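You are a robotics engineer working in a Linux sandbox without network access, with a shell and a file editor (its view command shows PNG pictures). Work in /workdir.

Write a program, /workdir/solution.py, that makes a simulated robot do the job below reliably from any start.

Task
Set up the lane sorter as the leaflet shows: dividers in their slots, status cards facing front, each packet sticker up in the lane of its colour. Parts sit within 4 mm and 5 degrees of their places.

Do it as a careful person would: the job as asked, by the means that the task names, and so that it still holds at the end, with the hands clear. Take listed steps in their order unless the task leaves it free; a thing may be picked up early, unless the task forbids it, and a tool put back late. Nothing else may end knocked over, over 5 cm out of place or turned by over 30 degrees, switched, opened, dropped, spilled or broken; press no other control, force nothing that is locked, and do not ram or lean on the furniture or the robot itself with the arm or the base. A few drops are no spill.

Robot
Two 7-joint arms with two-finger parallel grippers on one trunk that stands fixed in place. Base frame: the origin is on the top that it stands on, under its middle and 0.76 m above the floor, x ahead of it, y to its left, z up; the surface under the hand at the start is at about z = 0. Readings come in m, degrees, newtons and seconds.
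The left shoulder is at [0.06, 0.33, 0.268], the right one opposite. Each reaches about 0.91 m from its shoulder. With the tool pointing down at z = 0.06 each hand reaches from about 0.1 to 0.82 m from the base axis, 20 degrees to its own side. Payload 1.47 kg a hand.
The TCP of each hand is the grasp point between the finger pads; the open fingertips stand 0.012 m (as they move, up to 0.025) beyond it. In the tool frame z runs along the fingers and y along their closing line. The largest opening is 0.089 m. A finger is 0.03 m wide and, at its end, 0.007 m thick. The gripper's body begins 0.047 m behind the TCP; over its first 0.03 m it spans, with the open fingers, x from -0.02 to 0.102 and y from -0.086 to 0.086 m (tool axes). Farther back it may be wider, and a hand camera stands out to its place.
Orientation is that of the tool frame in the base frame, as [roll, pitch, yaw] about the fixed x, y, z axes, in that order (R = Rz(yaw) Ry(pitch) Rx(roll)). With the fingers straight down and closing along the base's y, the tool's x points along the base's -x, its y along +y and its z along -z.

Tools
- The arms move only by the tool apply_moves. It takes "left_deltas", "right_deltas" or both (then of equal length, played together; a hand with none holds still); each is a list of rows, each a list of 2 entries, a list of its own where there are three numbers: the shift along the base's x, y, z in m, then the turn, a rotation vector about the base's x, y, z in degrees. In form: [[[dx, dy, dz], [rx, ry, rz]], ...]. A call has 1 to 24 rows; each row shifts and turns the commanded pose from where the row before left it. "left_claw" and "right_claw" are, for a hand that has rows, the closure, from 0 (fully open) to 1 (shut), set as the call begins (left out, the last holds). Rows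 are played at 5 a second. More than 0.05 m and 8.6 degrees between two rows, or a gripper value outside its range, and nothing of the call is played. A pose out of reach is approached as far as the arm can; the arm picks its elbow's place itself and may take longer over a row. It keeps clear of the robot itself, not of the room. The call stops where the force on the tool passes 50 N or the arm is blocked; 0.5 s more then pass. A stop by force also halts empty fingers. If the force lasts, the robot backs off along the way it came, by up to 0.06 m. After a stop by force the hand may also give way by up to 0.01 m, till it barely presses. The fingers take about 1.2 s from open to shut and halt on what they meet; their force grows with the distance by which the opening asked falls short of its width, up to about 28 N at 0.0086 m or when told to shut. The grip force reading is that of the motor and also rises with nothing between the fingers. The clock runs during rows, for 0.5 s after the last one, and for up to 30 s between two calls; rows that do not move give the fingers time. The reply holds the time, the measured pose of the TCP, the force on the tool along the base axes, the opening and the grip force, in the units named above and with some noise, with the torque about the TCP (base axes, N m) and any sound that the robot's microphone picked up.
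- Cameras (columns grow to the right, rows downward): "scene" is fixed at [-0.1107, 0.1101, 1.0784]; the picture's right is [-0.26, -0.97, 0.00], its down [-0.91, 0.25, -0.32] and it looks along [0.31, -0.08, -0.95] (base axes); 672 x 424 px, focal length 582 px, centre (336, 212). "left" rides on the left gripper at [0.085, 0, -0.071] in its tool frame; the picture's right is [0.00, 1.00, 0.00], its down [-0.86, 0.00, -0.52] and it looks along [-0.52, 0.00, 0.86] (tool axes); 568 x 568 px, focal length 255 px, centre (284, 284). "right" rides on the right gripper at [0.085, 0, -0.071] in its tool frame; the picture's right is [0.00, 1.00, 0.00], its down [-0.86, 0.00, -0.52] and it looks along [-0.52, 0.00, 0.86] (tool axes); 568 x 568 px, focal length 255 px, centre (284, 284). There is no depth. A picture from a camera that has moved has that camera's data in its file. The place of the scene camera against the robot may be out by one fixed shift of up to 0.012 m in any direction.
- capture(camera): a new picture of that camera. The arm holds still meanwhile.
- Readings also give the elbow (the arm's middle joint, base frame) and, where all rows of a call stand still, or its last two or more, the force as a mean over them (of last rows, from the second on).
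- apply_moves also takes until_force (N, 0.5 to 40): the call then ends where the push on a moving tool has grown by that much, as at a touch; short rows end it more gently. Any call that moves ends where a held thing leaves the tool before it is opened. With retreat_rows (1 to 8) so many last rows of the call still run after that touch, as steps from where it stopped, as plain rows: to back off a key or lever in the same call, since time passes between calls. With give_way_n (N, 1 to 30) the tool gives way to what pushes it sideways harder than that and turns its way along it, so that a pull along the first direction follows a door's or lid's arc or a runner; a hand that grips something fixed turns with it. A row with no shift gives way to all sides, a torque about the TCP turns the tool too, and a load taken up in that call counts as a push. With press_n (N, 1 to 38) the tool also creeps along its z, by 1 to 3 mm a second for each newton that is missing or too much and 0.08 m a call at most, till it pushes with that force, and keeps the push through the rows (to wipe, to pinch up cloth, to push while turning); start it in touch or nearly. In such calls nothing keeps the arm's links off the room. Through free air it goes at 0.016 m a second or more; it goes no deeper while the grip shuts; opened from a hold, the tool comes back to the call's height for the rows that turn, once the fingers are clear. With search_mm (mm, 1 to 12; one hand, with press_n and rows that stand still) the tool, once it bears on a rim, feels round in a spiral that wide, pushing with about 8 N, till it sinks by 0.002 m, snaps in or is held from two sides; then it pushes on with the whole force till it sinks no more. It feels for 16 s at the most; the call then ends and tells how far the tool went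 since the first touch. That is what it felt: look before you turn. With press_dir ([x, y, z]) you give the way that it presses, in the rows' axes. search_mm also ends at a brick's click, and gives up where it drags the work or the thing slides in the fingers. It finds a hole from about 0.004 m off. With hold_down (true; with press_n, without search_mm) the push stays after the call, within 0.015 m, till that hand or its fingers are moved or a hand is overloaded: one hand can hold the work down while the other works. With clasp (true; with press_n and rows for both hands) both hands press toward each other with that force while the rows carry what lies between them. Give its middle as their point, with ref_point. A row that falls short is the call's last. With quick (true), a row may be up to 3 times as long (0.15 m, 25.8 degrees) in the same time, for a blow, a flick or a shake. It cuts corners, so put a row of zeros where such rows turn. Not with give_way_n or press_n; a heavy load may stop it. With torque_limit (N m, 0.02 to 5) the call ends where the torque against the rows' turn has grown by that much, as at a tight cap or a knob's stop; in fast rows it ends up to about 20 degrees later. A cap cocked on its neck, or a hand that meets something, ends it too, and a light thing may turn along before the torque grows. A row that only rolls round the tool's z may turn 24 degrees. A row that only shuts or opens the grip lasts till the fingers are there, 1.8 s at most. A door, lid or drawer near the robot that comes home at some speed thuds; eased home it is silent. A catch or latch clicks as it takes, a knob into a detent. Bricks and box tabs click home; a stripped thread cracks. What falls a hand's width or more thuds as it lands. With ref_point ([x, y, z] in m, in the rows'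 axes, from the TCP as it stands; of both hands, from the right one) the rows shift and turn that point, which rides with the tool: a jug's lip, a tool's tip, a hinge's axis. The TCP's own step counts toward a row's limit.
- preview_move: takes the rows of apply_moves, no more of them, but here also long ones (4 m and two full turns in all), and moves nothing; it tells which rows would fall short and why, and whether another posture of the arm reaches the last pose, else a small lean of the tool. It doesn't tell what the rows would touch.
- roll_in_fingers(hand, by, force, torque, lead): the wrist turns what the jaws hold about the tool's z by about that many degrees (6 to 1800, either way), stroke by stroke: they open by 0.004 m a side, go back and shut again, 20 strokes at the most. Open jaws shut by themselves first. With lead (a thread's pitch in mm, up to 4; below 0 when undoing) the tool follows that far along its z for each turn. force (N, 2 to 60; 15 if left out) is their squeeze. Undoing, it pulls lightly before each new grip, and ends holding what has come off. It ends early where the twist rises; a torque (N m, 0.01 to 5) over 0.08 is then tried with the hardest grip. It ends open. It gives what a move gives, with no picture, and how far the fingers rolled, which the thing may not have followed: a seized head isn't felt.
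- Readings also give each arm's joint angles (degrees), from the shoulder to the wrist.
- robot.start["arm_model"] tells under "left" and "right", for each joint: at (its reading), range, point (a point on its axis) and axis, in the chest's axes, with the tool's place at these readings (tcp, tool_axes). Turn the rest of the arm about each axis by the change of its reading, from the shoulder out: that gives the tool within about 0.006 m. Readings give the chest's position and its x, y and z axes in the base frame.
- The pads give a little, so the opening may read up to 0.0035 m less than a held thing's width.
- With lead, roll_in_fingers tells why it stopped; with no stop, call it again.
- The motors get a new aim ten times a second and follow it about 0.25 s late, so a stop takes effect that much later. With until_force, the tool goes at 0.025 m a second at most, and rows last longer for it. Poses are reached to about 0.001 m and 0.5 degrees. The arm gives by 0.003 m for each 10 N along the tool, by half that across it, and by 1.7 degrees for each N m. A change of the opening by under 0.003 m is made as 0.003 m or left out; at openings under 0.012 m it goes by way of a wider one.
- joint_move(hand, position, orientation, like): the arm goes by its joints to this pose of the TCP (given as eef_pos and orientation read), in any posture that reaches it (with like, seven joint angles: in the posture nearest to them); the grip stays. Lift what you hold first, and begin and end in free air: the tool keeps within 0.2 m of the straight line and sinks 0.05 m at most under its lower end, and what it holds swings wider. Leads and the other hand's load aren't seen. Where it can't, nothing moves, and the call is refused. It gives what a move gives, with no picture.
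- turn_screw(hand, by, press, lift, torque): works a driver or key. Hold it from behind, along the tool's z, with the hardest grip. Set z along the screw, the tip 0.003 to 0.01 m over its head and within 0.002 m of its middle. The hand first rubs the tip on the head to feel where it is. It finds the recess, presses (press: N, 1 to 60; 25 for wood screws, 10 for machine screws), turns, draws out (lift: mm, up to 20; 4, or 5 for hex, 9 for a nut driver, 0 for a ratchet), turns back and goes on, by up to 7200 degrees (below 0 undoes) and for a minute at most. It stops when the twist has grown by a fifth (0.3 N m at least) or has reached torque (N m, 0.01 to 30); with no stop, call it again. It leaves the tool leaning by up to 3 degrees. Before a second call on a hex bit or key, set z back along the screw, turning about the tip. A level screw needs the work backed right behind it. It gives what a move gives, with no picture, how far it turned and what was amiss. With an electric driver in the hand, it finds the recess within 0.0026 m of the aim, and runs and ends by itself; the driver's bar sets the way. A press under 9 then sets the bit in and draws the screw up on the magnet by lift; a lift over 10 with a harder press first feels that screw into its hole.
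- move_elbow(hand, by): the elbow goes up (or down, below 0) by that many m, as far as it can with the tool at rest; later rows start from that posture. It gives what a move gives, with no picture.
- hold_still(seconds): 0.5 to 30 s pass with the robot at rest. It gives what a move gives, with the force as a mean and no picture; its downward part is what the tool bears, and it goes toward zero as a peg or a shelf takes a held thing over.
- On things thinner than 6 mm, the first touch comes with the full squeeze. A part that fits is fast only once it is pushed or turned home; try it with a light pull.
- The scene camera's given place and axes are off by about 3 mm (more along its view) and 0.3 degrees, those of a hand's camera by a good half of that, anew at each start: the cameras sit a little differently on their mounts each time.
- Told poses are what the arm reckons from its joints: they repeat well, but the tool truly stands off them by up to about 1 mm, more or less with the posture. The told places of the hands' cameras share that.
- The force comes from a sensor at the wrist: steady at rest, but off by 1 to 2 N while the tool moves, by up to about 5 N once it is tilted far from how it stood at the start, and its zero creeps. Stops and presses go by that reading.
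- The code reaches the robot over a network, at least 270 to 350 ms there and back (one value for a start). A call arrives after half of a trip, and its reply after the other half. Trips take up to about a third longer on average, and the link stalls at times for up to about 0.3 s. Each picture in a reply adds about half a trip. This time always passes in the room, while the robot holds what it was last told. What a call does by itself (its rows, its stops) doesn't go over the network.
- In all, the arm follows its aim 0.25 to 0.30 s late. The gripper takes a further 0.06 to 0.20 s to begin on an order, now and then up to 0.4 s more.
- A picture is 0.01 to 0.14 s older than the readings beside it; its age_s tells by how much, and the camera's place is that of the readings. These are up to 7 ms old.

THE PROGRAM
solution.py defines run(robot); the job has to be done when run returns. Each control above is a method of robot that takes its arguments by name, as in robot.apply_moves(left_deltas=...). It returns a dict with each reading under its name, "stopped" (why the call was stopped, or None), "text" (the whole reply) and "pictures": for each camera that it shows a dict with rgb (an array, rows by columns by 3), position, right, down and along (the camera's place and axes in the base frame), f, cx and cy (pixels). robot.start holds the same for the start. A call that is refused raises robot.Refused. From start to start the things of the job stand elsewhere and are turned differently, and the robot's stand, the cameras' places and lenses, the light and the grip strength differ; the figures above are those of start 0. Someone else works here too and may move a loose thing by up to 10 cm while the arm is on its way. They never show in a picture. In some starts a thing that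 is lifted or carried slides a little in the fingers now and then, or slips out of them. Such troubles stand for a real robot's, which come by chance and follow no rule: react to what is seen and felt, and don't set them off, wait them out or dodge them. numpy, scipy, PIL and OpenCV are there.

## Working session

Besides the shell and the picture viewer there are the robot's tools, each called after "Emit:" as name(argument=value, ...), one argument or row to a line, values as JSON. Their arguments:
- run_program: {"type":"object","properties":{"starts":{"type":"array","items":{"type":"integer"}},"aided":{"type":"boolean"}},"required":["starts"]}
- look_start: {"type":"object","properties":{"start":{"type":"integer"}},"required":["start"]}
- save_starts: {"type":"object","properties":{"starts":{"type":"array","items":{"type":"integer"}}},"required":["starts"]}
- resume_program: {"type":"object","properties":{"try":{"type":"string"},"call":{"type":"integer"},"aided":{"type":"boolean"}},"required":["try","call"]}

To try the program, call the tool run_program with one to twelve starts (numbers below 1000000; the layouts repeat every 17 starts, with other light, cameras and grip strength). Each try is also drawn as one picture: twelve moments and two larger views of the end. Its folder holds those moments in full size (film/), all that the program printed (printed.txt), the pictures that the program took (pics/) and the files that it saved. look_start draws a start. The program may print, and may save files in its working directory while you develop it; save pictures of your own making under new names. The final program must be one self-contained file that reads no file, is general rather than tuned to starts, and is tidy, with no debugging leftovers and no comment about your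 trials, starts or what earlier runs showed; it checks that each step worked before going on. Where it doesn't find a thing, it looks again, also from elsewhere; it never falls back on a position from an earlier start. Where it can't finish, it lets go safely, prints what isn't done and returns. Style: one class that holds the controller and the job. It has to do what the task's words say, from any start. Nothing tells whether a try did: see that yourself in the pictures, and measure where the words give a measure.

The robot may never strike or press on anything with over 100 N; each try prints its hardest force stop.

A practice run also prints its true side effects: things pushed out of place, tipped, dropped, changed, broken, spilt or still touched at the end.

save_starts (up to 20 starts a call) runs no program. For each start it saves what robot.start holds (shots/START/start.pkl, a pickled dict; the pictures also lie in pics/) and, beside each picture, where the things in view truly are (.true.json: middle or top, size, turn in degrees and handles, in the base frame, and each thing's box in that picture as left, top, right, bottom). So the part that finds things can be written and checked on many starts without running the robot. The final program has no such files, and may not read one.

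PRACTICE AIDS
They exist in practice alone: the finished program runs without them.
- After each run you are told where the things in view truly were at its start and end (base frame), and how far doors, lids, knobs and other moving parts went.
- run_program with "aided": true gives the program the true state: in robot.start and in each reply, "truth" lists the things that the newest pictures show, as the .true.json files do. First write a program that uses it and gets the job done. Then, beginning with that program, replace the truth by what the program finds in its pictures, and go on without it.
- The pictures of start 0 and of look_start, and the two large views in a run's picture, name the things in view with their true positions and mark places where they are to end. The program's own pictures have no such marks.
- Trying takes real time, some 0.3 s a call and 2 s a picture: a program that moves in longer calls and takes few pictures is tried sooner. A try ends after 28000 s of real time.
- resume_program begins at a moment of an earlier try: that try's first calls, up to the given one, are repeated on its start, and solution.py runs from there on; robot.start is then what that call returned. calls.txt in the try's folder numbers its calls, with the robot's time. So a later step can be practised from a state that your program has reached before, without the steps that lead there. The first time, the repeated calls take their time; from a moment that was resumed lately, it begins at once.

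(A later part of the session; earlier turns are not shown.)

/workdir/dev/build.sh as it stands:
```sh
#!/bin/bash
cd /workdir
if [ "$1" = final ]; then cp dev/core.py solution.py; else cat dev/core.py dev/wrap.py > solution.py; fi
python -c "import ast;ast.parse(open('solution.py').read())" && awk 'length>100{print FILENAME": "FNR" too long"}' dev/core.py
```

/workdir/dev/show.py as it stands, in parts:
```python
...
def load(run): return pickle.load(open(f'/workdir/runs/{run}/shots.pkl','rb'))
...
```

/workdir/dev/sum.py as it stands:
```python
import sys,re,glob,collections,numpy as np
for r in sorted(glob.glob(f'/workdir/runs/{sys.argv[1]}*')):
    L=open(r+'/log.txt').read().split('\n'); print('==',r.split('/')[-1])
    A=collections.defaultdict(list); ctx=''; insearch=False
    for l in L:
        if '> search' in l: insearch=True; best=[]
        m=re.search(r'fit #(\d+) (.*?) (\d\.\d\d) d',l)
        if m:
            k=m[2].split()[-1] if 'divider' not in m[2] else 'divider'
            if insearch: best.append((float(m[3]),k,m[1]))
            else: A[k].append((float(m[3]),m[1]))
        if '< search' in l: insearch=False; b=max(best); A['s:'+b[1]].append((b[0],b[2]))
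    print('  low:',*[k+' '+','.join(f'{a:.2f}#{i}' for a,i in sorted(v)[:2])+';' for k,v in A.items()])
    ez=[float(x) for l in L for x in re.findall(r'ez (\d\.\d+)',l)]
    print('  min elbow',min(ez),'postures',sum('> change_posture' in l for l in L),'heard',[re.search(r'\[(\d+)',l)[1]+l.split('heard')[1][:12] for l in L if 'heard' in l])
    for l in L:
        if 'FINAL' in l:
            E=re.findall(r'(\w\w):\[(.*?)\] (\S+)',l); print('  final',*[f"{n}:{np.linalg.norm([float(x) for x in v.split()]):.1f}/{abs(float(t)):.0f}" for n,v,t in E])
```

Emit:
run_program(
  starts=[180,182,185,186,187,188,189,190,191,192,193,194],
  aided=true,
)

```text
start 180: the program ran to its end; ended at 764 s after 508 calls; force stops 0; side effects: none; picture: runs/057_start180/film.png
truly, at the start (base frame, m): lane sorter base middle [0.157, -0.162, 0.053], turned -176.0 degrees; short lane divider middle [0.355, 0.205, 0.042], turned -92.0 degrees; short lane divider middle [0.354, 0.16, 0.042], turned -92.0 degrees; short lane divider middle [0.353, 0.115, 0.042], turned -92.0 degrees; yellow status card middle [0.326, 0.043, 0.039], turned -92.0 degrees; blue status card middle [0.426, 0.04, 0.039], turned -92.0 degrees; green status card middle [0.276, 0.044, 0.039], turned -92.0 degrees; red status card middle [0.376, 0.041, 0.039], turned -92.0 degrees; yellow-stickered packet middle [0.426, -0.627, 0.024], turned -96.0 degrees; blue-stickered packet middle [0.279, -0.526, 0.02], turned -96.0 degrees; green-stickered packet middle [0.271, -0.611, 0.022], turned -96.0 degrees; red-stickered packet middle [0.435, -0.541, 0.027], turned -96.0 degrees; lane sorter leaflet middle [0.535, -0.235, 0.133], turned -90.0 degrees; packing slip middle [0.898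, -0.345, 0.117], its own corners [[0.841, -0.315, 0.114], [0.841, -0.375, 0.114], [0.955, -0.375, 0.117], [0.955, -0.315, 0.117]], 100% lying open; crumpled green bag middle [0.74, -0.534, 0.03], turned -104.0 degrees; rolled grey bag middle [0.838, -0.225, 0.005], turned -79.0 degrees
truly, at the end (base frame, m): lane sorter base middle [0.236, -0.145, 0.053], turned 130.0 degrees; short lane divider middle [0.297, -0.218, 0.047], turned 130.0 degrees; short lane divider middle [0.237, -0.145, 0.047], turned 130.0 degrees; short lane divider middle [0.176, -0.072, 0.047], turned 130.0 degrees; yellow status card middle [0.262, -0.309, 0.105], turned 130.0 degrees; blue status card middle [0.201, -0.235, 0.105], turned 130.0 degrees; green status card middle [0.141, -0.163, 0.105], turned 130.0 degrees; red status card middle [0.081, -0.09, 0.105], turned 130.0 degrees; yellow-stickered packet middle [0.328, -0.255, 0.034], turned 130.0 degrees; blue-stickered packet middle [0.267, -0.181, 0.03], turned 130.0 degrees; green-stickered packet middle [0.207, -0.108, 0.032], turned 130.0 degrees; red-stickered packet middle [0.146, -0.035, 0.037], turned 130.0 degrees; big yellow-taped carton middle [0.552, 0.547, 0.387], turned -102.0 degrees; tall carton middle [0.317, 0.545, 0.143], turned -97.0 degrees; left end divider middle [0.445, 0.294, 0.045], turned -91.0 degrees; packet tray middle [0.353, -0.576, 0.007], turned -96.0 degrees
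Lanes from left to right: yellow, blue, green, red
The lane sorter is set up.

start 182: the program ran to its end; ended at 609 s after 446 calls; force stops 0; side effects: none; picture: runs/057_start182/film.png
truly, at the start (base frame, m): lane sorter base middle [0.276, -0.091, 0.053], turned -98.0 degrees; short lane divider middle [0.34, 0.355, 0.042], turned -90.0 degrees; short lane divider middle [0.34, 0.31, 0.042], turned -90.0 degrees; short lane divider middle [0.34, 0.265, 0.042], turned -90.0 degrees; yellow status card middle [0.315, 0.192, 0.039], turned -90.0 degrees; blue status card middle [0.415, 0.192, 0.039], turned -90.0 degrees; green status card middle [0.265, 0.192, 0.039], turned -90.0 degrees; red status card middle [0.365, 0.192, 0.039], turned -90.0 degrees; yellow-stickered packet middle [0.41, -0.483, 0.024], turned -97.0 degrees; blue-stickered packet middle [0.266, -0.378, 0.02], turned -97.0 degrees; green-stickered packet middle [0.255, -0.463, 0.022], turned -97.0 degrees; red-stickered packet middle [0.421, -0.398, 0.027], turned -97.0 degrees; lane sorter leaflet middle [0.58, -0.069, 0.133], turned -92.0 degrees; divider rack middle [0.34, 0.26, 0.014], turned -90.0 degrees; packet tray middle [0.338, -0.43, 0.007], turned -97.0 degrees
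truly, at the end (base frame, m): lane sorter base middle [0.276, -0.091, 0.053], turned -98.0 degrees; short lane divider middle [0.289, 0.003, 0.047], turned -98.0 degrees; short lane divider middle [0.276, -0.091, 0.047], turned -98.0 degrees; short lane divider middle [0.262, -0.185, 0.047], turned -98.0 degrees; yellow status card middle [0.38, 0.038, 0.105], turned -98.0 degrees; blue status card middle [0.367, -0.056, 0.105], turned -98.0 degrees; green status card middle [0.353, -0.15, 0.105], turned -98.0 degrees; red status card middle [0.34, -0.245, 0.105], turned -98.0 degrees; yellow-stickered packet middle [0.295, 0.05, 0.034], turned -98.0 degrees; blue-stickered packet middle [0.283, -0.044, 0.03], turned -98.0 degrees; green-stickered packet middle [0.268, -0.137, 0.032], turned -98.0 degrees; red-stickered packet middle [0.255, -0.232, 0.037], turned -98.0 degrees; status card middle [0.238, -0.635, 0.033], turned -90.0 degrees; in-progress sign stand middle [0.299, -0.635, 0.026], turned -90.0 degrees; status card middle [0.438, -0.635, 0.033], turned -90.0 degrees; divider rack middle [0.34, 0.26, 0.014], turned -90.0 degrees
Lanes from left to right: yellow, blue, green, red
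The lane sorter is set up.

start 185: the program ran to its end; ended at 600 s after 460 calls; force stops 0; side effects: none; picture: runs/057_start185/film.png
truly, at the start (base frame, m): lane sorter base middle [0.224, 0.056, 0.053], turned -109.0 degrees; short lane divider middle [0.322, 0.504, 0.042], turned -89.0 degrees; short lane divider middle [0.323, 0.459, 0.042], turned -89.0 degrees; short lane divider middle [0.323, 0.414, 0.042], turned -89.0 degrees; yellow status card middle [0.299, 0.341, 0.039], turned -89.0 degrees; blue status card middle [0.399, 0.342, 0.039], turned -89.0 degrees; green status card middle [0.249, 0.34, 0.039], turned -89.0 degrees; red status card middle [0.349, 0.341, 0.039], turned -89.0 degrees; yellow-stickered packet middle [0.39, -0.34, 0.024], turned -95.0 degrees; blue-stickered packet middle [0.242, -0.242, 0.02], turned -95.0 degrees; green-stickered packet middle [0.235, -0.327, 0.022], turned -95.0 degrees; red-stickered packet middle [0.397, -0.254, 0.027], turned -95.0 degrees; lane sorter leaflet middle [0.539, 0.055, 0.133], turned -90.0 degrees; divider rack middle [0.323, 0.409, 0.014], turned -89.0 degrees; left end divider middle [0.495, 0.594, 0.045], turned -91.0 degrees; status card middle [0.652, 0.478, 0.033], turned -91.0 degrees
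truly, at the end (base frame, m): lane sorter base middle [0.224, 0.056, 0.053], turned -109.0 degrees; short lane divider middle [0.253, 0.146, 0.047], turned -109.0 degrees; short lane divider middle [0.223, 0.056, 0.047], turned -109.0 degrees; short lane divider middle [0.192, -0.034, 0.047], turned -109.0 degrees; yellow status card middle [0.35, 0.163, 0.105], turned -109.0 degrees; blue status card middle [0.319, 0.074, 0.105], turned -109.0 degrees; green status card middle [0.288, -0.016, 0.105], turned -109.0 degrees; red status card middle [0.257, -0.106, 0.105], turned -109.0 degrees; yellow-stickered packet middle [0.27, 0.19, 0.034], turned -109.0 degrees; blue-stickered packet middle [0.239, 0.102, 0.03], turned -109.0 degrees; green-stickered packet middle [0.208, 0.011, 0.032], turned -109.0 degrees; red-stickered packet middle [0.177, -0.079, 0.037], turned -109.0 degrees; status card middle [0.238, -0.485, 0.033], turned -90.0 degrees; in-progress sign stand middle [0.299, -0.485, 0.026], turned -90.0 degrees; status card middle [0.438, -0.485, 0.033], turned -90.0 degrees; divider rack middle [0.322, 0.409, 0.014], turned -90.0 degrees
Lanes from left to right: yellow, blue, green, red
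The lane sorter is set up.

start 186: the program ran to its end; ended at 599 s after 455 calls; force stops 0; side effects: none; picture: runs/057_start186/film.png
truly, at the start (base frame, m): lane sorter base middle [0.223, 0.013, 0.053], turned -67.0 degrees; short lane divider middle [0.34, 0.455, 0.042], turned -90.0 degrees; short lane divider middle [0.34, 0.41, 0.042], turned -90.0 degrees; short lane divider middle [0.34, 0.365, 0.042], turned -90.0 degrees; yellow status card middle [0.315, 0.292, 0.039], turned -90.0 degrees; blue status card middle [0.415, 0.292, 0.039], turned -90.0 degrees; green status card middle [0.265, 0.292, 0.039], turned -90.0 degrees; red status card middle [0.365, 0.292, 0.039], turned -90.0 degrees; yellow-stickered packet middle [0.465, -0.386, 0.024], turned -92.0 degrees; blue-stickered packet middle [0.313, -0.294, 0.02], turned -92.0 degrees; green-stickered packet middle [0.309, -0.38, 0.022], turned -92.0 degrees; red-stickered packet middle [0.468, -0.3, 0.027], turned -92.0 degrees; lane sorter leaflet middle [0.576, 0.007, 0.133], turned -83.0 degrees; divider rack middle [0.34, 0.36, 0.014], turned -90.0 degrees; left end divider middle [0.495, 0.544, 0.045], turned -91.0 degrees; status card middle [0.652, 0.428, 0.033], turned -91.0 degrees
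truly, at the end (base frame, m): lane sorter base middle [0.223, 0.013, 0.053], turned -67.0 degrees; short lane divider middle [0.185, 0.1, 0.047], turned -67.0 degrees; short lane divider middle [0.221, 0.013, 0.047], turned -67.0 degrees; short lane divider middle [0.258, -0.075, 0.047], turned -67.0 degrees; yellow status card middle [0.245, 0.178, 0.105], turned -67.0 degrees; blue status card middle [0.281, 0.09, 0.105], turned -67.0 degrees; green status card middle [0.319, 0.003, 0.105], turned -67.0 degrees; red status card middle [0.356, -0.085, 0.105], turned -67.0 degrees; yellow-stickered packet middle [0.166, 0.145, 0.034], turned -67.0 degrees; blue-stickered packet middle [0.203, 0.057, 0.03], turned -67.0 degrees; green-stickered packet middle [0.239, -0.03, 0.032], turned -67.0 degrees; red-stickered packet middle [0.278, -0.118, 0.037], turned -67.0 degrees; status card middle [0.238, -0.535, 0.033], turned -90.0 degrees; in-progress sign stand middle [0.299, -0.535, 0.026], turned -90.0 degrees; status card middle [0.438, -0.535, 0.033], turned -90.0 degrees; divider rack middle [0.34, 0.36, 0.014], turned -90.0 degrees
Lanes from left to right: yellow, blue, green, red
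The lane sorter is set up.

start 187: the program ran to its end; ended at 734 s after 527 calls; force stops 0; side effects: none; picture: runs/057_start187/film.png
truly, at the start (base frame, m): lane sorter base middle [0.199, -0.021, 0.053], turned -92.0 degrees; short lane divider middle [0.301, 0.411, 0.042], turned -90.0 degrees; short lane divider middle [0.3, 0.366, 0.042], turned -90.0 degrees; short lane divider middle [0.3, 0.321, 0.042], turned -90.0 degrees; yellow status card middle [0.275, 0.248, 0.039], turned -90.0 degrees; blue status card middle [0.375, 0.247, 0.039], turned -90.0 degrees; green status card middle [0.225, 0.248, 0.039], turned -90.0 degrees; red status card middle [0.325, 0.248, 0.039], turned -90.0 degrees; yellow-stickered packet middle [0.404, -0.418, 0.024], turned -83.0 degrees; blue-stickered packet middle [0.238, -0.353, 0.02], turned -83.0 degrees; green-stickered packet middle [0.249, -0.438, 0.022], turned -83.0 degrees; red-stickered packet middle [0.393, -0.333, 0.027], turned -83.0 degrees; lane sorter leaflet middle [0.504, -0.038, 0.133], turned -92.0 degrees; divider rack middle [0.3, 0.316, 0.014], turned -90.0 degrees; status card middle [0.602, 0.379, 0.033], turned -91.0 degrees; packing slip middle [0.898, -0.145, 0.117], its own corners [[0.841, -0.115, 0.114], [0.841, -0.175, 0.114], [0.955, -0.175, 0.117], [0.955, -0.115, 0.117]], 100% lying open
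truly, at the end (base frame, m): lane sorter base middle [0.199, -0.021, 0.053], turned -92.0 degrees; short lane divider middle [0.201, 0.073, 0.047], turned -92.0 degrees; short lane divider middle [0.199, -0.021, 0.047], turned -92.0 degrees; short lane divider middle [0.196, -0.117, 0.047], turned -92.0 degrees; yellow status card middle [0.288, 0.119, 0.105], turned -92.0 degrees; blue status card middle [0.285, 0.023, 0.105], turned -92.0 degrees; green status card middle [0.281, -0.071, 0.105], turned -92.0 degrees; red status card middle [0.278, -0.166, 0.105], turned -92.0 degrees; yellow-stickered packet middle [0.202, 0.121, 0.034], turned -92.0 degrees; blue-stickered packet middle [0.2, 0.026, 0.03], turned -92.0 degrees; green-stickered packet middle [0.196, -0.069, 0.032], turned -92.0 degrees; red-stickered packet middle [0.194, -0.164, 0.037], turned -92.0 degrees; status card middle [0.388, -0.585, 0.033], turned -90.0 degrees; status card middle [0.188, -0.585, 0.033], turned -90.0 degrees; left end divider middle [0.445, 0.494, 0.045], turned -91.0 degrees; tall carton middle [0.317, 0.745, 0.143], turned -96.0 degrees
Lanes from left to right: yellow, blue, green, red
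The divider 2: it slipped out of the fingers.
The lane sorter is set up.

start 188: the program ran to its end; ended at 619 s after 464 calls; force stops 0; side effects: none; picture: runs/057_start188/film.png
truly, at the start (base frame, m): lane sorter base middle [0.241, -0.033, 0.053], turned -101.0 degrees; short lane divider middle [0.257, 0.411, 0.042], turned -89.0 degrees; short lane divider middle [0.258, 0.366, 0.042], turned -89.0 degrees; short lane divider middle [0.258, 0.321, 0.042], turned -89.0 degrees; yellow status card middle [0.234, 0.248, 0.039], turned -89.0 degrees; blue status card middle [0.334, 0.249, 0.039], turned -89.0 degrees; green status card middle [0.184, 0.248, 0.039], turned -89.0 degrees; red status card middle [0.284, 0.249, 0.039], turned -89.0 degrees; yellow-stickered packet middle [0.403, -0.432, 0.024], turned -91.0 degrees; blue-stickered packet middle [0.249, -0.342, 0.02], turned -91.0 degrees; green-stickered packet middle [0.247, -0.428, 0.022], turned -91.0 degrees; red-stickered packet middle [0.405, -0.346, 0.027], turned -91.0 degrees; lane sorter leaflet middle [0.513, -0.041, 0.133], turned -93.0 degrees; divider rack middle [0.258, 0.316, 0.014], turned -89.0 degrees; packet tray middle [0.326, -0.387, 0.007], turned -91.0 degrees; status card middle [0.602, 0.378, 0.033], turned -91.0 degrees
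truly, at the end (base frame, m): lane sorter base middle [0.241, -0.033, 0.053], turned -101.0 degrees; short lane divider middle [0.258, 0.061, 0.047], turned -101.0 degrees; short lane divider middle [0.24, -0.033, 0.047], turned -101.0 degrees; short lane divider middle [0.222, -0.126, 0.047], turned -101.0 degrees; yellow status card middle [0.351, 0.09, 0.105], turned -101.0 degrees; blue status card middle [0.332, -0.002, 0.105], turned -101.0 degrees; green status card middle [0.314, -0.096, 0.105], turned -101.0 degrees; red status card middle [0.296, -0.188, 0.105], turned -101.0 degrees; yellow-stickered packet middle [0.267, 0.108, 0.034], turned -101.0 degrees; blue-stickered packet middle [0.249, 0.015, 0.03], turned -101.0 degrees; green-stickered packet middle [0.231, -0.078, 0.032], turned -101.0 degrees; red-stickered packet middle [0.212, -0.173, 0.037], turned -101.0 degrees; status card middle [0.388, -0.585, 0.033], turned -90.0 degrees; status card middle [0.188, -0.585, 0.033], turned -90.0 degrees; left end divider middle [0.445, 0.494, 0.045], turned -91.0 degrees; packet tray middle [0.326, -0.387, 0.007], turned -91.0 degrees
Lanes from left to right: yellow, blue, green, red
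The lane sorter is set up.

start 189: the program ran to its end; ended at 720 s after 505 calls; force stops 0; side effects: none; picture: runs/057_start189/film.png
truly, at the start (base frame, m): lane sorter base middle [0.278, -0.149, 0.053], turned -83.0 degrees; short lane divider middle [0.273, 0.308, 0.042], turned -91.0 degrees; short lane divider middle [0.273, 0.263, 0.042], turned -91.0 degrees; short lane divider middle [0.272, 0.218, 0.042], turned -91.0 degrees; yellow status card middle [0.246, 0.145, 0.039], turned -91.0 degrees; blue status card middle [0.346, 0.144, 0.039], turned -91.0 degrees; green status card middle [0.196, 0.146, 0.039], turned -91.0 degrees; red status card middle [0.296, 0.144, 0.039], turned -91.0 degrees; yellow-stickered packet middle [0.457, -0.522, 0.024], turned -87.0 degrees; blue-stickered packet middle [0.297, -0.444, 0.02], turned -87.0 degrees; green-stickered packet middle [0.301, -0.53, 0.022], turned -87.0 degrees; red-stickered packet middle [0.452, -0.436, 0.027], turned -87.0 degrees; lane sorter leaflet middle [0.526, -0.122, 0.133], turned -95.0 degrees; divider rack middle [0.272, 0.213, 0.014], turned -91.0 degrees; packet tray middle [0.377, -0.483, 0.007], turned -87.0 degrees; status card middle [0.602, 0.278, 0.033], turned -91.0 degrees
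truly, at the end (base frame, m): lane sorter base middle [0.278, -0.149, 0.053], turned -83.0 degrees; short lane divider middle [0.265, -0.055, 0.047], turned -83.0 degrees; short lane divider middle [0.276, -0.149, 0.047], turned -83.0 degrees; short lane divider middle [0.288, -0.244, 0.047], turned -83.0 degrees; yellow status card middle [0.344, 0.002, 0.105], turned -83.0 degrees; blue status card middle [0.356, -0.091, 0.105], turned -83.0 degrees; green status card middle [0.368, -0.185, 0.105], turned -83.0 degrees; red status card middle [0.38, -0.279, 0.105], turned -83.0 degrees; yellow-stickered packet middle [0.26, -0.007, 0.034], turned -83.0 degrees; blue-stickered packet middle [0.27, -0.103, 0.03], turned -82.0 degrees; green-stickered packet middle [0.283, -0.196, 0.032], turned -83.0 degrees; red-stickered packet middle [0.294, -0.289, 0.037], turned -82.0 degrees; status card middle [0.388, -0.685, 0.033], turned -90.0 degrees; status card middle [0.188, -0.685, 0.033], turned -90.0 degrees; in-progress sign stand middle [0.249, -0.685, 0.026], turned -90.0 degrees; divider rack middle [0.272, 0.213, 0.014], turned -91.0 degrees
Lanes from left to right: yellow, blue, green, red
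The yellow card: it slipped out of the fingers.
The red card: it slipped out of the fingers.
The lane sorter is set up.

start 190: the program ran to its end; ended at 755 s after 536 calls; force stops 0; side effects: none; picture: runs/057_start190/film.png
truly, at the start (base frame, m): lane sorter base middle [0.314, 0.071, 0.053], turned -85.0 degrees; short lane divider middle [0.34, 0.505, 0.042], turned -90.0 degrees; short lane divider middle [0.34, 0.46, 0.042], turned -90.0 degrees; short lane divider middle [0.34, 0.415, 0.042], turned -90.0 degrees; yellow status card middle [0.315, 0.342, 0.039], turned -90.0 degrees; blue status card middle [0.415, 0.342, 0.039], turned -90.0 degrees; green status card middle [0.265, 0.342, 0.039], turned -90.0 degrees; red status card middle [0.365, 0.342, 0.039], turned -90.0 degrees; yellow-stickered packet middle [0.462, -0.339, 0.024], turned -97.0 degrees; blue-stickered packet middle [0.318, -0.235, 0.02], turned -97.0 degrees; green-stickered packet middle [0.308, -0.321, 0.022], turned -97.0 degrees; red-stickered packet middle [0.473, -0.254, 0.027], turned -97.0 degrees; lane sorter leaflet middle [0.549, 0.065, 0.133], turned -88.0 degrees; divider rack middle [0.34, 0.41, 0.014], turned -90.0 degrees; status card middle [0.652, 0.479, 0.033], turned -91.0 degrees; left end divider middle [0.495, 0.594, 0.045], turned -91.0 degrees
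truly, at the end (base frame, m): lane sorter base middle [0.314, 0.071, 0.053], turned -85.0 degrees; short lane divider middle [0.305, 0.165, 0.047], turned -85.0 degrees; short lane divider middle [0.313, 0.07, 0.047], turned -85.0 degrees; short lane divider middle [0.322, -0.024, 0.047], turned -85.0 degrees; yellow status card middle [0.385, 0.22, 0.105], turned -85.0 degrees; blue status card middle [0.394, 0.126, 0.105], turned -85.0 degrees; green status card middle [0.401, 0.031, 0.105], turned -85.0 degrees; red status card middle [0.411, -0.063, 0.105], turned -85.0 degrees; yellow-stickered packet middle [0.301, 0.212, 0.034], turned -85.0 degrees; blue-stickered packet middle [0.308, 0.118, 0.03], turned -85.0 degrees; green-stickered packet middle [0.316, 0.023, 0.032], turned -85.0 degrees; red-stickered packet middle [0.324, -0.071, 0.037], turned -86.0 degrees; status card middle [0.238, -0.485, 0.033], turned -90.0 degrees; in-progress sign stand middle [0.299, -0.485, 0.026], turned -90.0 degrees; status card middle [0.438, -0.485, 0.033], turned -90.0 degrees; divider rack middle [0.34, 0.41, 0.014], turned -90.0 degrees
Lanes from left to right: yellow, blue, green, red
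The divider 3: it slipped out of the fingers.
The red card: it slipped out of the fingers.
The lane sorter is set up.

start 191: the program ran to its end; ended at 625 s after 449 calls; force stops 0; side effects: none; picture: runs/057_start191/film.png
truly, at the start (base frame, m): lane sorter base middle [0.259, -0.1, 0.053], turned -81.0 degrees; short lane divider middle [0.381, 0.358, 0.042], turned -91.0 degrees; short lane divider middle [0.38, 0.313, 0.042], turned -91.0 degrees; short lane divider middle [0.38, 0.268, 0.042], turned -91.0 degrees; yellow status card middle [0.353, 0.196, 0.039], turned -91.0 degrees; blue status card middle [0.453, 0.194, 0.039], turned -91.0 degrees; green status card middle [0.303, 0.196, 0.039], turned -91.0 degrees; red status card middle [0.403, 0.195, 0.039], turned -91.0 degrees; yellow-stickered packet middle [0.484, -0.472, 0.024], turned -90.0 degrees; blue-stickered packet middle [0.329, -0.385, 0.02], turned -90.0 degrees; green-stickered packet middle [0.328, -0.471, 0.022], turned -90.0 degrees; red-stickered packet middle [0.485, -0.386, 0.027], turned -90.0 degrees; divider rack middle [0.38, 0.263, 0.014], turned -91.0 degrees; lane sorter leaflet middle [0.571, -0.093, 0.133], turned -92.0 degrees; packet tray middle [0.407, -0.428, 0.007], turned -90.0 degrees
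truly, at the end (base frame, m): lane sorter base middle [0.259, -0.1, 0.053], turned -81.0 degrees; short lane divider middle [0.243, -0.006, 0.047], turned -81.0 degrees; short lane divider middle [0.257, -0.1, 0.047], turned -81.0 degrees; short lane divider middle [0.272, -0.194, 0.047], turned -81.0 degrees; yellow status card middle [0.32, 0.054, 0.105], turned -81.0 degrees; blue status card middle [0.335, -0.041, 0.105], turned -81.0 degrees; green status card middle [0.348, -0.134, 0.105], turned -82.0 degrees; red status card middle [0.363, -0.228, 0.105], turned -82.0 degrees; yellow-stickered packet middle [0.236, 0.04, 0.034], turned -82.0 degrees; blue-stickered packet middle [0.25, -0.054, 0.03], turned -81.0 degrees; green-stickered packet middle [0.264, -0.147, 0.032], turned -81.0 degrees; red-stickered packet middle [0.279, -0.241, 0.037], turned -81.0 degrees; status card middle [0.238, -0.635, 0.033], turned -90.0 degrees; in-progress sign stand middle [0.299, -0.635, 0.026], turned -90.0 degrees; status card middle [0.438, -0.635, 0.033], turned -90.0 degrees; divider rack middle [0.379, 0.263, 0.014], turned -91.0 degrees
Lanes from left to right: yellow, blue, green, red
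The lane sorter is set up.

start 192: the program ran to its end; ended at 582 s after 441 calls; force stops 0; side effects: none; picture: runs/057_start192/film.png
truly, at the start (base frame, m): lane sorter base middle [0.359, 0.014, 0.053], turned -98.0 degrees; short lane divider middle [0.34, 0.455, 0.042], turned -90.0 degrees; short lane divider middle [0.34, 0.41, 0.042], turned -90.0 degrees; short lane divider middle [0.34, 0.365, 0.042], turned -90.0 degrees; yellow status card middle [0.315, 0.292, 0.039], turned -90.0 degrees; blue status card middle [0.415, 0.292, 0.039], turned -90.0 degrees; green status card middle [0.265, 0.292, 0.039], turned -90.0 degrees; red status card middle [0.365, 0.292, 0.039], turned -90.0 degrees; yellow-stickered packet middle [0.465, -0.353, 0.024], turned -90.0 degrees; blue-stickered packet middle [0.309, -0.268, 0.02], turned -90.0 degrees; green-stickered packet middle [0.309, -0.354, 0.022], turned -90.0 degrees; red-stickered packet middle [0.465, -0.267, 0.027], turned -90.0 degrees; left end divider middle [0.495, 0.544, 0.045], turned -91.0 degrees; status card middle [0.652, 0.428, 0.033], turned -91.0 degrees; divider rack middle [0.34, 0.36, 0.014], turned -90.0 degrees; lane sorter leaflet middle [0.598, 0.031, 0.133], turned -90.0 degrees
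truly, at the end (base frame, m): lane sorter base middle [0.359, 0.014, 0.053], turned -98.0 degrees; short lane divider middle [0.371, 0.108, 0.047], turned -98.0 degrees; short lane divider middle [0.358, 0.014, 0.047], turned -98.0 degrees; short lane divider middle [0.346, -0.08, 0.047], turned -98.0 degrees; yellow status card middle [0.461, 0.145, 0.105], turned -98.0 degrees; blue status card middle [0.449, 0.049, 0.105], turned -98.0 degrees; green status card middle [0.436, -0.044, 0.105], turned -98.0 degrees; red status card middle [0.423, -0.138, 0.105], turned -98.0 degrees; yellow-stickered packet middle [0.376, 0.154, 0.034], turned -98.0 degrees; blue-stickered packet middle [0.363, 0.061, 0.03], turned -98.0 degrees; green-stickered packet middle [0.35, -0.033, 0.032], turned -98.0 degrees; red-stickered packet middle [0.338, -0.128, 0.037], turned -98.0 degrees; status card middle [0.238, -0.535, 0.033], turned -90.0 degrees; in-progress sign stand middle [0.299, -0.535, 0.026], turned -90.0 degrees; status card middle [0.438, -0.535, 0.033], turned -90.0 degrees; divider rack middle [0.34, 0.359, 0.014], turned -90.0 degrees
Lanes from left to right: yellow, blue, green, red
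The lane sorter is set up.

start 193: the program ran to its end; ended at 654 s after 467 calls; force stops 0; side effects: none; picture: runs/057_start193/film.png
truly, at the start (base frame, m): lane sorter base middle [0.209, -0.049, 0.053], turned -85.0 degrees; short lane divider middle [0.29, 0.405, 0.042], turned -90.0 degrees; short lane divider middle [0.29, 0.36, 0.042], turned -90.0 degrees; short lane divider middle [0.29, 0.315, 0.042], turned -90.0 degrees; yellow status card middle [0.265, 0.242, 0.039], turned -90.0 degrees; blue status card middle [0.365, 0.242, 0.039], turned -90.0 degrees; green status card middle [0.215, 0.242, 0.039], turned -90.0 degrees; red status card middle [0.315, 0.242, 0.039], turned -90.0 degrees; yellow-stickered packet middle [0.408, -0.428, 0.024], turned -88.0 degrees; blue-stickered packet middle [0.249, -0.349, 0.02], turned -88.0 degrees; green-stickered packet middle [0.252, -0.435, 0.022], turned -88.0 degrees; red-stickered packet middle [0.405, -0.342, 0.027], turned -88.0 degrees; lane sorter leaflet middle [0.522, -0.031, 0.133], turned -89.0 degrees; divider rack middle [0.29, 0.31, 0.014], turned -90.0 degrees; status card middle [0.602, 0.378, 0.033], turned -91.0 degrees; left end divider middle [0.445, 0.494, 0.045], turned -91.0 degrees
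truly, at the end (base frame, m): lane sorter base middle [0.209, -0.049, 0.053], turned -85.0 degrees; short lane divider middle [0.2, 0.045, 0.047], turned -85.0 degrees; short lane divider middle [0.208, -0.05, 0.047], turned -85.0 degrees; short lane divider middle [0.216, -0.144, 0.047], turned -85.0 degrees; yellow status card middle [0.281, 0.099, 0.105], turned -85.0 degrees; blue status card middle [0.289, 0.006, 0.105], turned -85.0 degrees; green status card middle [0.296, -0.089, 0.105], turned -85.0 degrees; red status card middle [0.305, -0.185, 0.105], turned -85.0 degrees; yellow-stickered packet middle [0.196, 0.093, 0.034], turned -85.0 degrees; blue-stickered packet middle [0.204, -0.002, 0.03], turned -85.0 degrees; green-stickered packet middle [0.212, -0.097, 0.032], turned -85.0 degrees; red-stickered packet middle [0.221, -0.191, 0.037], turned -85.0 degrees; status card middle [0.388, -0.585, 0.033], turned -90.0 degrees; status card middle [0.188, -0.585, 0.033], turned -90.0 degrees; divider rack middle [0.289, 0.31, 0.014], turned -90.0 degrees; in-progress sign stand middle [0.249, -0.585, 0.026], turned -90.0 degrees
Lanes from left to right: yellow, blue, green, red
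The lane sorter is set up.

start 194: the program ran to its end; ended at 611 s after 444 calls; force stops 0; side effects: none; picture: runs/057_start194/film.png
truly, at the start (base frame, m): lane sorter base middle [0.364, -0.039, 0.053], turned -95.0 degrees; short lane divider middle [0.34, 0.405, 0.042], turned -90.0 degrees; short lane divider middle [0.34, 0.36, 0.042], turned -90.0 degrees; short lane divider middle [0.34, 0.315, 0.042], turned -90.0 degrees; yellow status card middle [0.315, 0.242, 0.039], turned -90.0 degrees; blue status card middle [0.415, 0.242, 0.039], turned -90.0 degrees; green status card middle [0.265, 0.242, 0.039], turned -90.0 degrees; red status card middle [0.365, 0.242, 0.039], turned -90.0 degrees; yellow-stickered packet middle [0.428, -0.418, 0.024], turned -81.0 degrees; blue-stickered packet middle [0.261, -0.357, 0.02], turned -81.0 degrees; green-stickered packet middle [0.274, -0.442, 0.022], turned -81.0 degrees; red-stickered packet middle [0.416, -0.333, 0.027], turned -81.0 degrees; lane sorter leaflet middle [0.581, -0.03, 0.133], turned -90.0 degrees; divider rack middle [0.34, 0.31, 0.014], turned -90.0 degrees; packet tray middle [0.345, -0.388, 0.007], turned -81.0 degrees; left end divider middle [0.495, 0.494, 0.045], turned -91.0 degrees
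truly, at the end (base frame, m): lane sorter base middle [0.364, -0.039, 0.053], turned -95.0 degrees; short lane divider middle [0.37, 0.056, 0.047], turned -95.0 degrees; short lane divider middle [0.363, -0.038, 0.047], turned -94.0 degrees; short lane divider middle [0.355, -0.133, 0.047], turned -95.0 degrees; yellow status card middle [0.459, 0.097, 0.105], turned -95.0 degrees; blue status card middle [0.452, 0.001, 0.105], turned -95.0 degrees; green status card middle [0.443, -0.092, 0.105], turned -95.0 degrees; red status card middle [0.436, -0.188, 0.105], turned -95.0 degrees; yellow-stickered packet middle [0.375, 0.103, 0.034], turned -95.0 degrees; blue-stickered packet middle [0.366, 0.009, 0.03], turned -94.0 degrees; green-stickered packet middle [0.358, -0.086, 0.032], turned -95.0 degrees; red-stickered packet middle [0.351, -0.18, 0.037], turned -95.0 degrees; status card middle [0.238, -0.585, 0.033], turned -90.0 degrees; in-progress sign stand middle [0.299, -0.585, 0.026], turned -90.0 degrees; status card middle [0.438, -0.585, 0.033], turned -90.0 degrees; divider rack middle [0.34, 0.31, 0.014], turned -90.0 degrees
Lanes from left to right: yellow, blue, green, red
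The lane sorter is set up.
```

```bash
cd /workdir; cp dev/core.py dev/core_v11.py; python dev/sum.py 057 | grep -E "final" | awk '{m=0; for(i=2;i<=NF;i++){split($i,a,"[:/]"); if(a[2]+0>m){m=a[2]+0;n=a[1]}} printf "%s %s; ", n, m}'; echo; grep -E " go l " runs/057_start187/log.txt | awk -F'[][]' '{split($4,p," "); if (p[2]+0>400) print}' | cut -c1-190 | head -8; grep -E " go l " runs/057_start187/log.txt | sed -E 's/.*ez ([0-9.]+) \[ *(-?[0-9]+) +(-?[0-9]+)\].*/\3 \2 \1/' | sort -n | tail -3
```

```text
yp 1.6; rc 1.4; yp 1.3; gp 2; d1 1.7; gp 1.4; rc 1.7; rp 1.5; gc 1.4; yp 2.2; yc 1.4; yc 1.8; 
[10 16s]    go l [300. 429. 400. 170.   0.   0.] off [-0.2  0.4 -0.2] gap 88.9 F [ 0.1 -0.1 -0.1] q [ 25 -47 -25 121 -18 102  -7] ez 0.50 [-9 42]  
[186 280s]      go l [300. 410. 220. 180.   0.   0.] off [-0.2  0.4  0.1] gap 24.1 F [ 0.4 -0.2 -0.2] q [ 32 -60 -39 153 -33  82  15] ez 0.45 [-12  48]  
[187 282s]      go l [300. 410. 115. 180.   0.   0.] off [-0.2  0.3  0.2] gap 24.1 F [ 0.3 -0.3  0. ] q [ 30 -53 -53 165 -45  63  17] ez 0.47 [-10  47]  
[190 286s]      go l [300. 410.  75. 180.  -0.   0.] off [ 0.   0.1 -0.1] gap 24.1 F [ 0.4 -0.1 -0.1] q [ 33 -45 -61 167 -52  53  18] ez 0.49 [-7 47]  
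[193 290s]      go l [300. 410.  75. 180.   0.   0.] off [0.  0.1 0. ] gap 2.9 F [0.2 0.4 0. ] q [ 33 -45 -61 167 -52  53  18] ez 0.49 [-7 47]  
[194 292s]      go l [300. 410. 110. 180.   0.   0.] off [ 0.1  0.  -0.1] gap 2.9 F [ 0.4 -0.2 -0.6] q [ 31 -52 -54 165 -47  62  17] ez 0.47 [-10  47]  
[196 294s]      go l [301. 410. 220. 179.   0.  -0.] off [ 0.3 -0.3  0.1] gap 2.9 F [ 0.4  0.  -0.7] q [ 32 -60 -39 153 -33  82  15] ez 0.45 [-11  48]  
[364 499s]    go l [300. 429. 400. 170.   0.   0.] off [-0.2 -0.  -0.7] gap 20.2 F [ 0.6  0.  -0.3] q [ 47 -56 -32 120 -28 110   8] ez 0.47 [-6 50]  
58 3 0.41
60 7 0.37
61 7 0.37
```

```bash
cd /workdir; python - <<'EOF'
import pickle
S=pickle.load(open('runs/057_start187/shots.pkl','rb'))
last=None
for i,s in enumerate(S):
    for t in s[4] or []:
        if t['name']=='tall carton':
            v=(t['centre'],t['yaw'],t.get('size'))
            if v!=last: print(i,s[3]['time_s'],v)
            last=v
EOF
dev/build.sh final; python -m pyflakes solution.py 2>&1 | head; grep -n -i -E "start [0-9]|trial|run [0-9]|debug|todo|open\(|pickle" solution.py
```

```text
1 19.1 ([0.317, 0.745, 0.143], -97.0, [0.25, 0.272, 0.285])
31 283.1 ([0.317, 0.745, 0.143], -96.0, [0.25, 0.272, 0.285])
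python3.13: No module named pyflakes
42:SEAT_TRIALS = ((0, 0), (1.5, 0), (-1.5, 0), (0, 1), (0, -1), (3, 0), (-3, 0))
238:        for attempt, (along, across) in enumerate(SEAT_TRIALS):
1186:        trials = np.array(list(product(np.linspace(-reach, reach, 17), repeat=len(free))))
1190:        columns = np.clip(2 * (trials @ rates + radius) + 1.5, 0, votes.shape[1] - 1).astype(int)
1192:        scores *= 1 - 0.03 * ((trials / reach) ** 2).sum(1)
1193:        thing.local = thing.local @ self.shift(thing, free, trials[scores.argmax()])
1209:        def set_values(trial):
1210:            thing.local = start @ self.shift(thing, free, trial[:len(free)])
1212:                hand.mount = np.insert(trial[len(free):], YAW, 0)
1217:        def misfit(trial, goals, weights):
1218:            set_values(trial)
1220:            return np.r_[errors * weights, trial * stiffness]
1302:                trials = place + neighbours * step * scale
1303:                place = trials[self.probe(thing, view, trials, z).argmax()]
1364:                trials = random.normal(guesses, spread * (MM, MM, MM, 0.7, 1, 2))
1365:                trials[..., Z] = np.clip(trials[..., Z], 0, highest)
1366:                scores = rate(trials.reshape(-1, 6), maps).reshape(-1, keep)
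1367:                guesses = trials[scores.argmax(0), np.arange(keep)]
```

```bash
cd /workdir; cat > /tmp/st4.py <<'EOF'
import pickle,glob,sys,numpy as np,collections
skip=('short lane divider','status card','stickered','sorter base')
C=collections.defaultdict(list)
for r in sorted(sum([glob.glob(f'runs/{p}*') for p in sys.argv[1:]],[])):
    S=pickle.load(open(r+'/shots.pkl','rb')); first={}; out={}
    for s in S:
        names=collections.Counter(t['name'] for t in s[4] or [])
        for t in s[4] or []:
            n=t['name']
            if any(k in n for k in skip) or names[n]>1 or 'centre' not in t: continue
            v=np.r_[np.array(t['centre'])*1000,t.get('yaw') or 0]
            first.setdefault(n,v); d=(v-first[n]).round()
            if np.abs(d).max()>0 and np.abs(d[:3]).max()<100: out[n]=d.astype(int).tolist()
    for n,d in out.items(): C[n].append((r[-3:],max(map(abs,d[:3])),abs(d[3])))
    del S
for n,v in C.items(): print(n,len(v),'max mm',max(x[1] for x in v),'max deg',max(x[2] for x in v),[x[0] for x in v][:8])
EOF
python /tmp/st4.py 056 057
```

```text
divider rack 14 max mm 2 max deg 1 ['170', '171', '173', '174', '175', '178', '179', '181']
packet tray 5 max mm 1 max deg 0 ['170', '184', '182', '187', '190']
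tall carton 2 max mm 5 max deg 1 ['184', '187']
```

```bash
cd /workdir; ls; ls dev; cat dev/build.sh; wc -l solution.py; diff solution.py dev/core.py | head; cat dev/chk.py; ls runs | tail -30
```

```text
dev
pics
runs
shots
solution.py
start0
view
aided1.py
ba.pkl
ba_base.py
ba_views.pkl
build.sh
chk.py
core.py
core_v1.py
core_v10.py
core_v11.py
core_v2.py
core_v3.py
core_v4.py
core_v5.py
core_v6.py
core_v7.py
core_v8.py
core_v9.py
dl.sh
drop1.py
drop2.py
drop3.py
drop4.py
ed.py
exp10.py
exp11.py
explib.py
fal2.py
fal3.py
fal4.py
fal5.py
fall.py
geo.py
hold.py
l2.sh
leaf.py
lg.sh
lk.py
mk.sh
mk3.sh
mk4.sh
mk5.sh
mont.py
moves.py
mt.py
off.py
picview.py
prn.py
rel.py
res.py
rp.py
rs.sh
show.py
slips.py
sum.py
t1.py
t2.py
t3.py
t4.py
t5.py
t6.py
t62.py
t7.py
t8.py
tri.py
virt.py
wrap.py
#!/bin/bash
cd /workdir
if [ "$1" = final ]; then cp dev/core.py solution.py; else cat dev/core.py dev/wrap.py > solution.py; fi
python -c "import ast;ast.parse(open('solution.py').read())" && awk 'length>100{print FILENAME": "FNR" too long"}' dev/core.py
1610 solution.py
"""chk.py: lines 'start bx by byaw  then 11 x (x y z yaw)' in mm; order: 3 dividers, cards y b g r, packets y b g r"""
import sys,numpy as np
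for l in sys.stdin:
    v=[float(x) for x in l.split()]
    if not v: continue
    bx,by,w=v[1:4]; a=np.radians(w+90); R=np.array([[np.cos(a),-np.sin(a)],[np.sin(a),np.cos(a)]]); P=np.array(v[4:]).reshape(11,4)
    q=(P[:,:2]-(bx,by))@R+(1,0); L=(142.5,47.5,-47.5,-142.5)
    d=sorted(range(3),key=lambda i:q[i,1]); q[:3]=q[d]
    G=np.array([(0,y,47) for y in (-95,0,95)]+[(85,y,105) for y in L]+[(0,y,14.5+h/2) for y,h in zip(L,(40,31,35,46))])
    e=np.linalg.norm(np.c_[q,P[:,2]]-G,axis=1); t=np.abs((P[:,3]-w+180)%360-180)
    print(int(v[0]),'worst mm %.1f'%e.max(),'worst deg',t.max())
055_start160
055_start161
055_start164
055_start165
055_start169
055_start172
056_start170
056_start171
056_start173
056_start174
056_start175
056_start176
056_start177
056_start178
056_start179
056_start181
056_start183
056_start184
057_start180
057_start182
057_start185
057_start186
057_start187
057_start188
057_start189
057_start190
057_start191
057_start192
057_start193
057_start194
```

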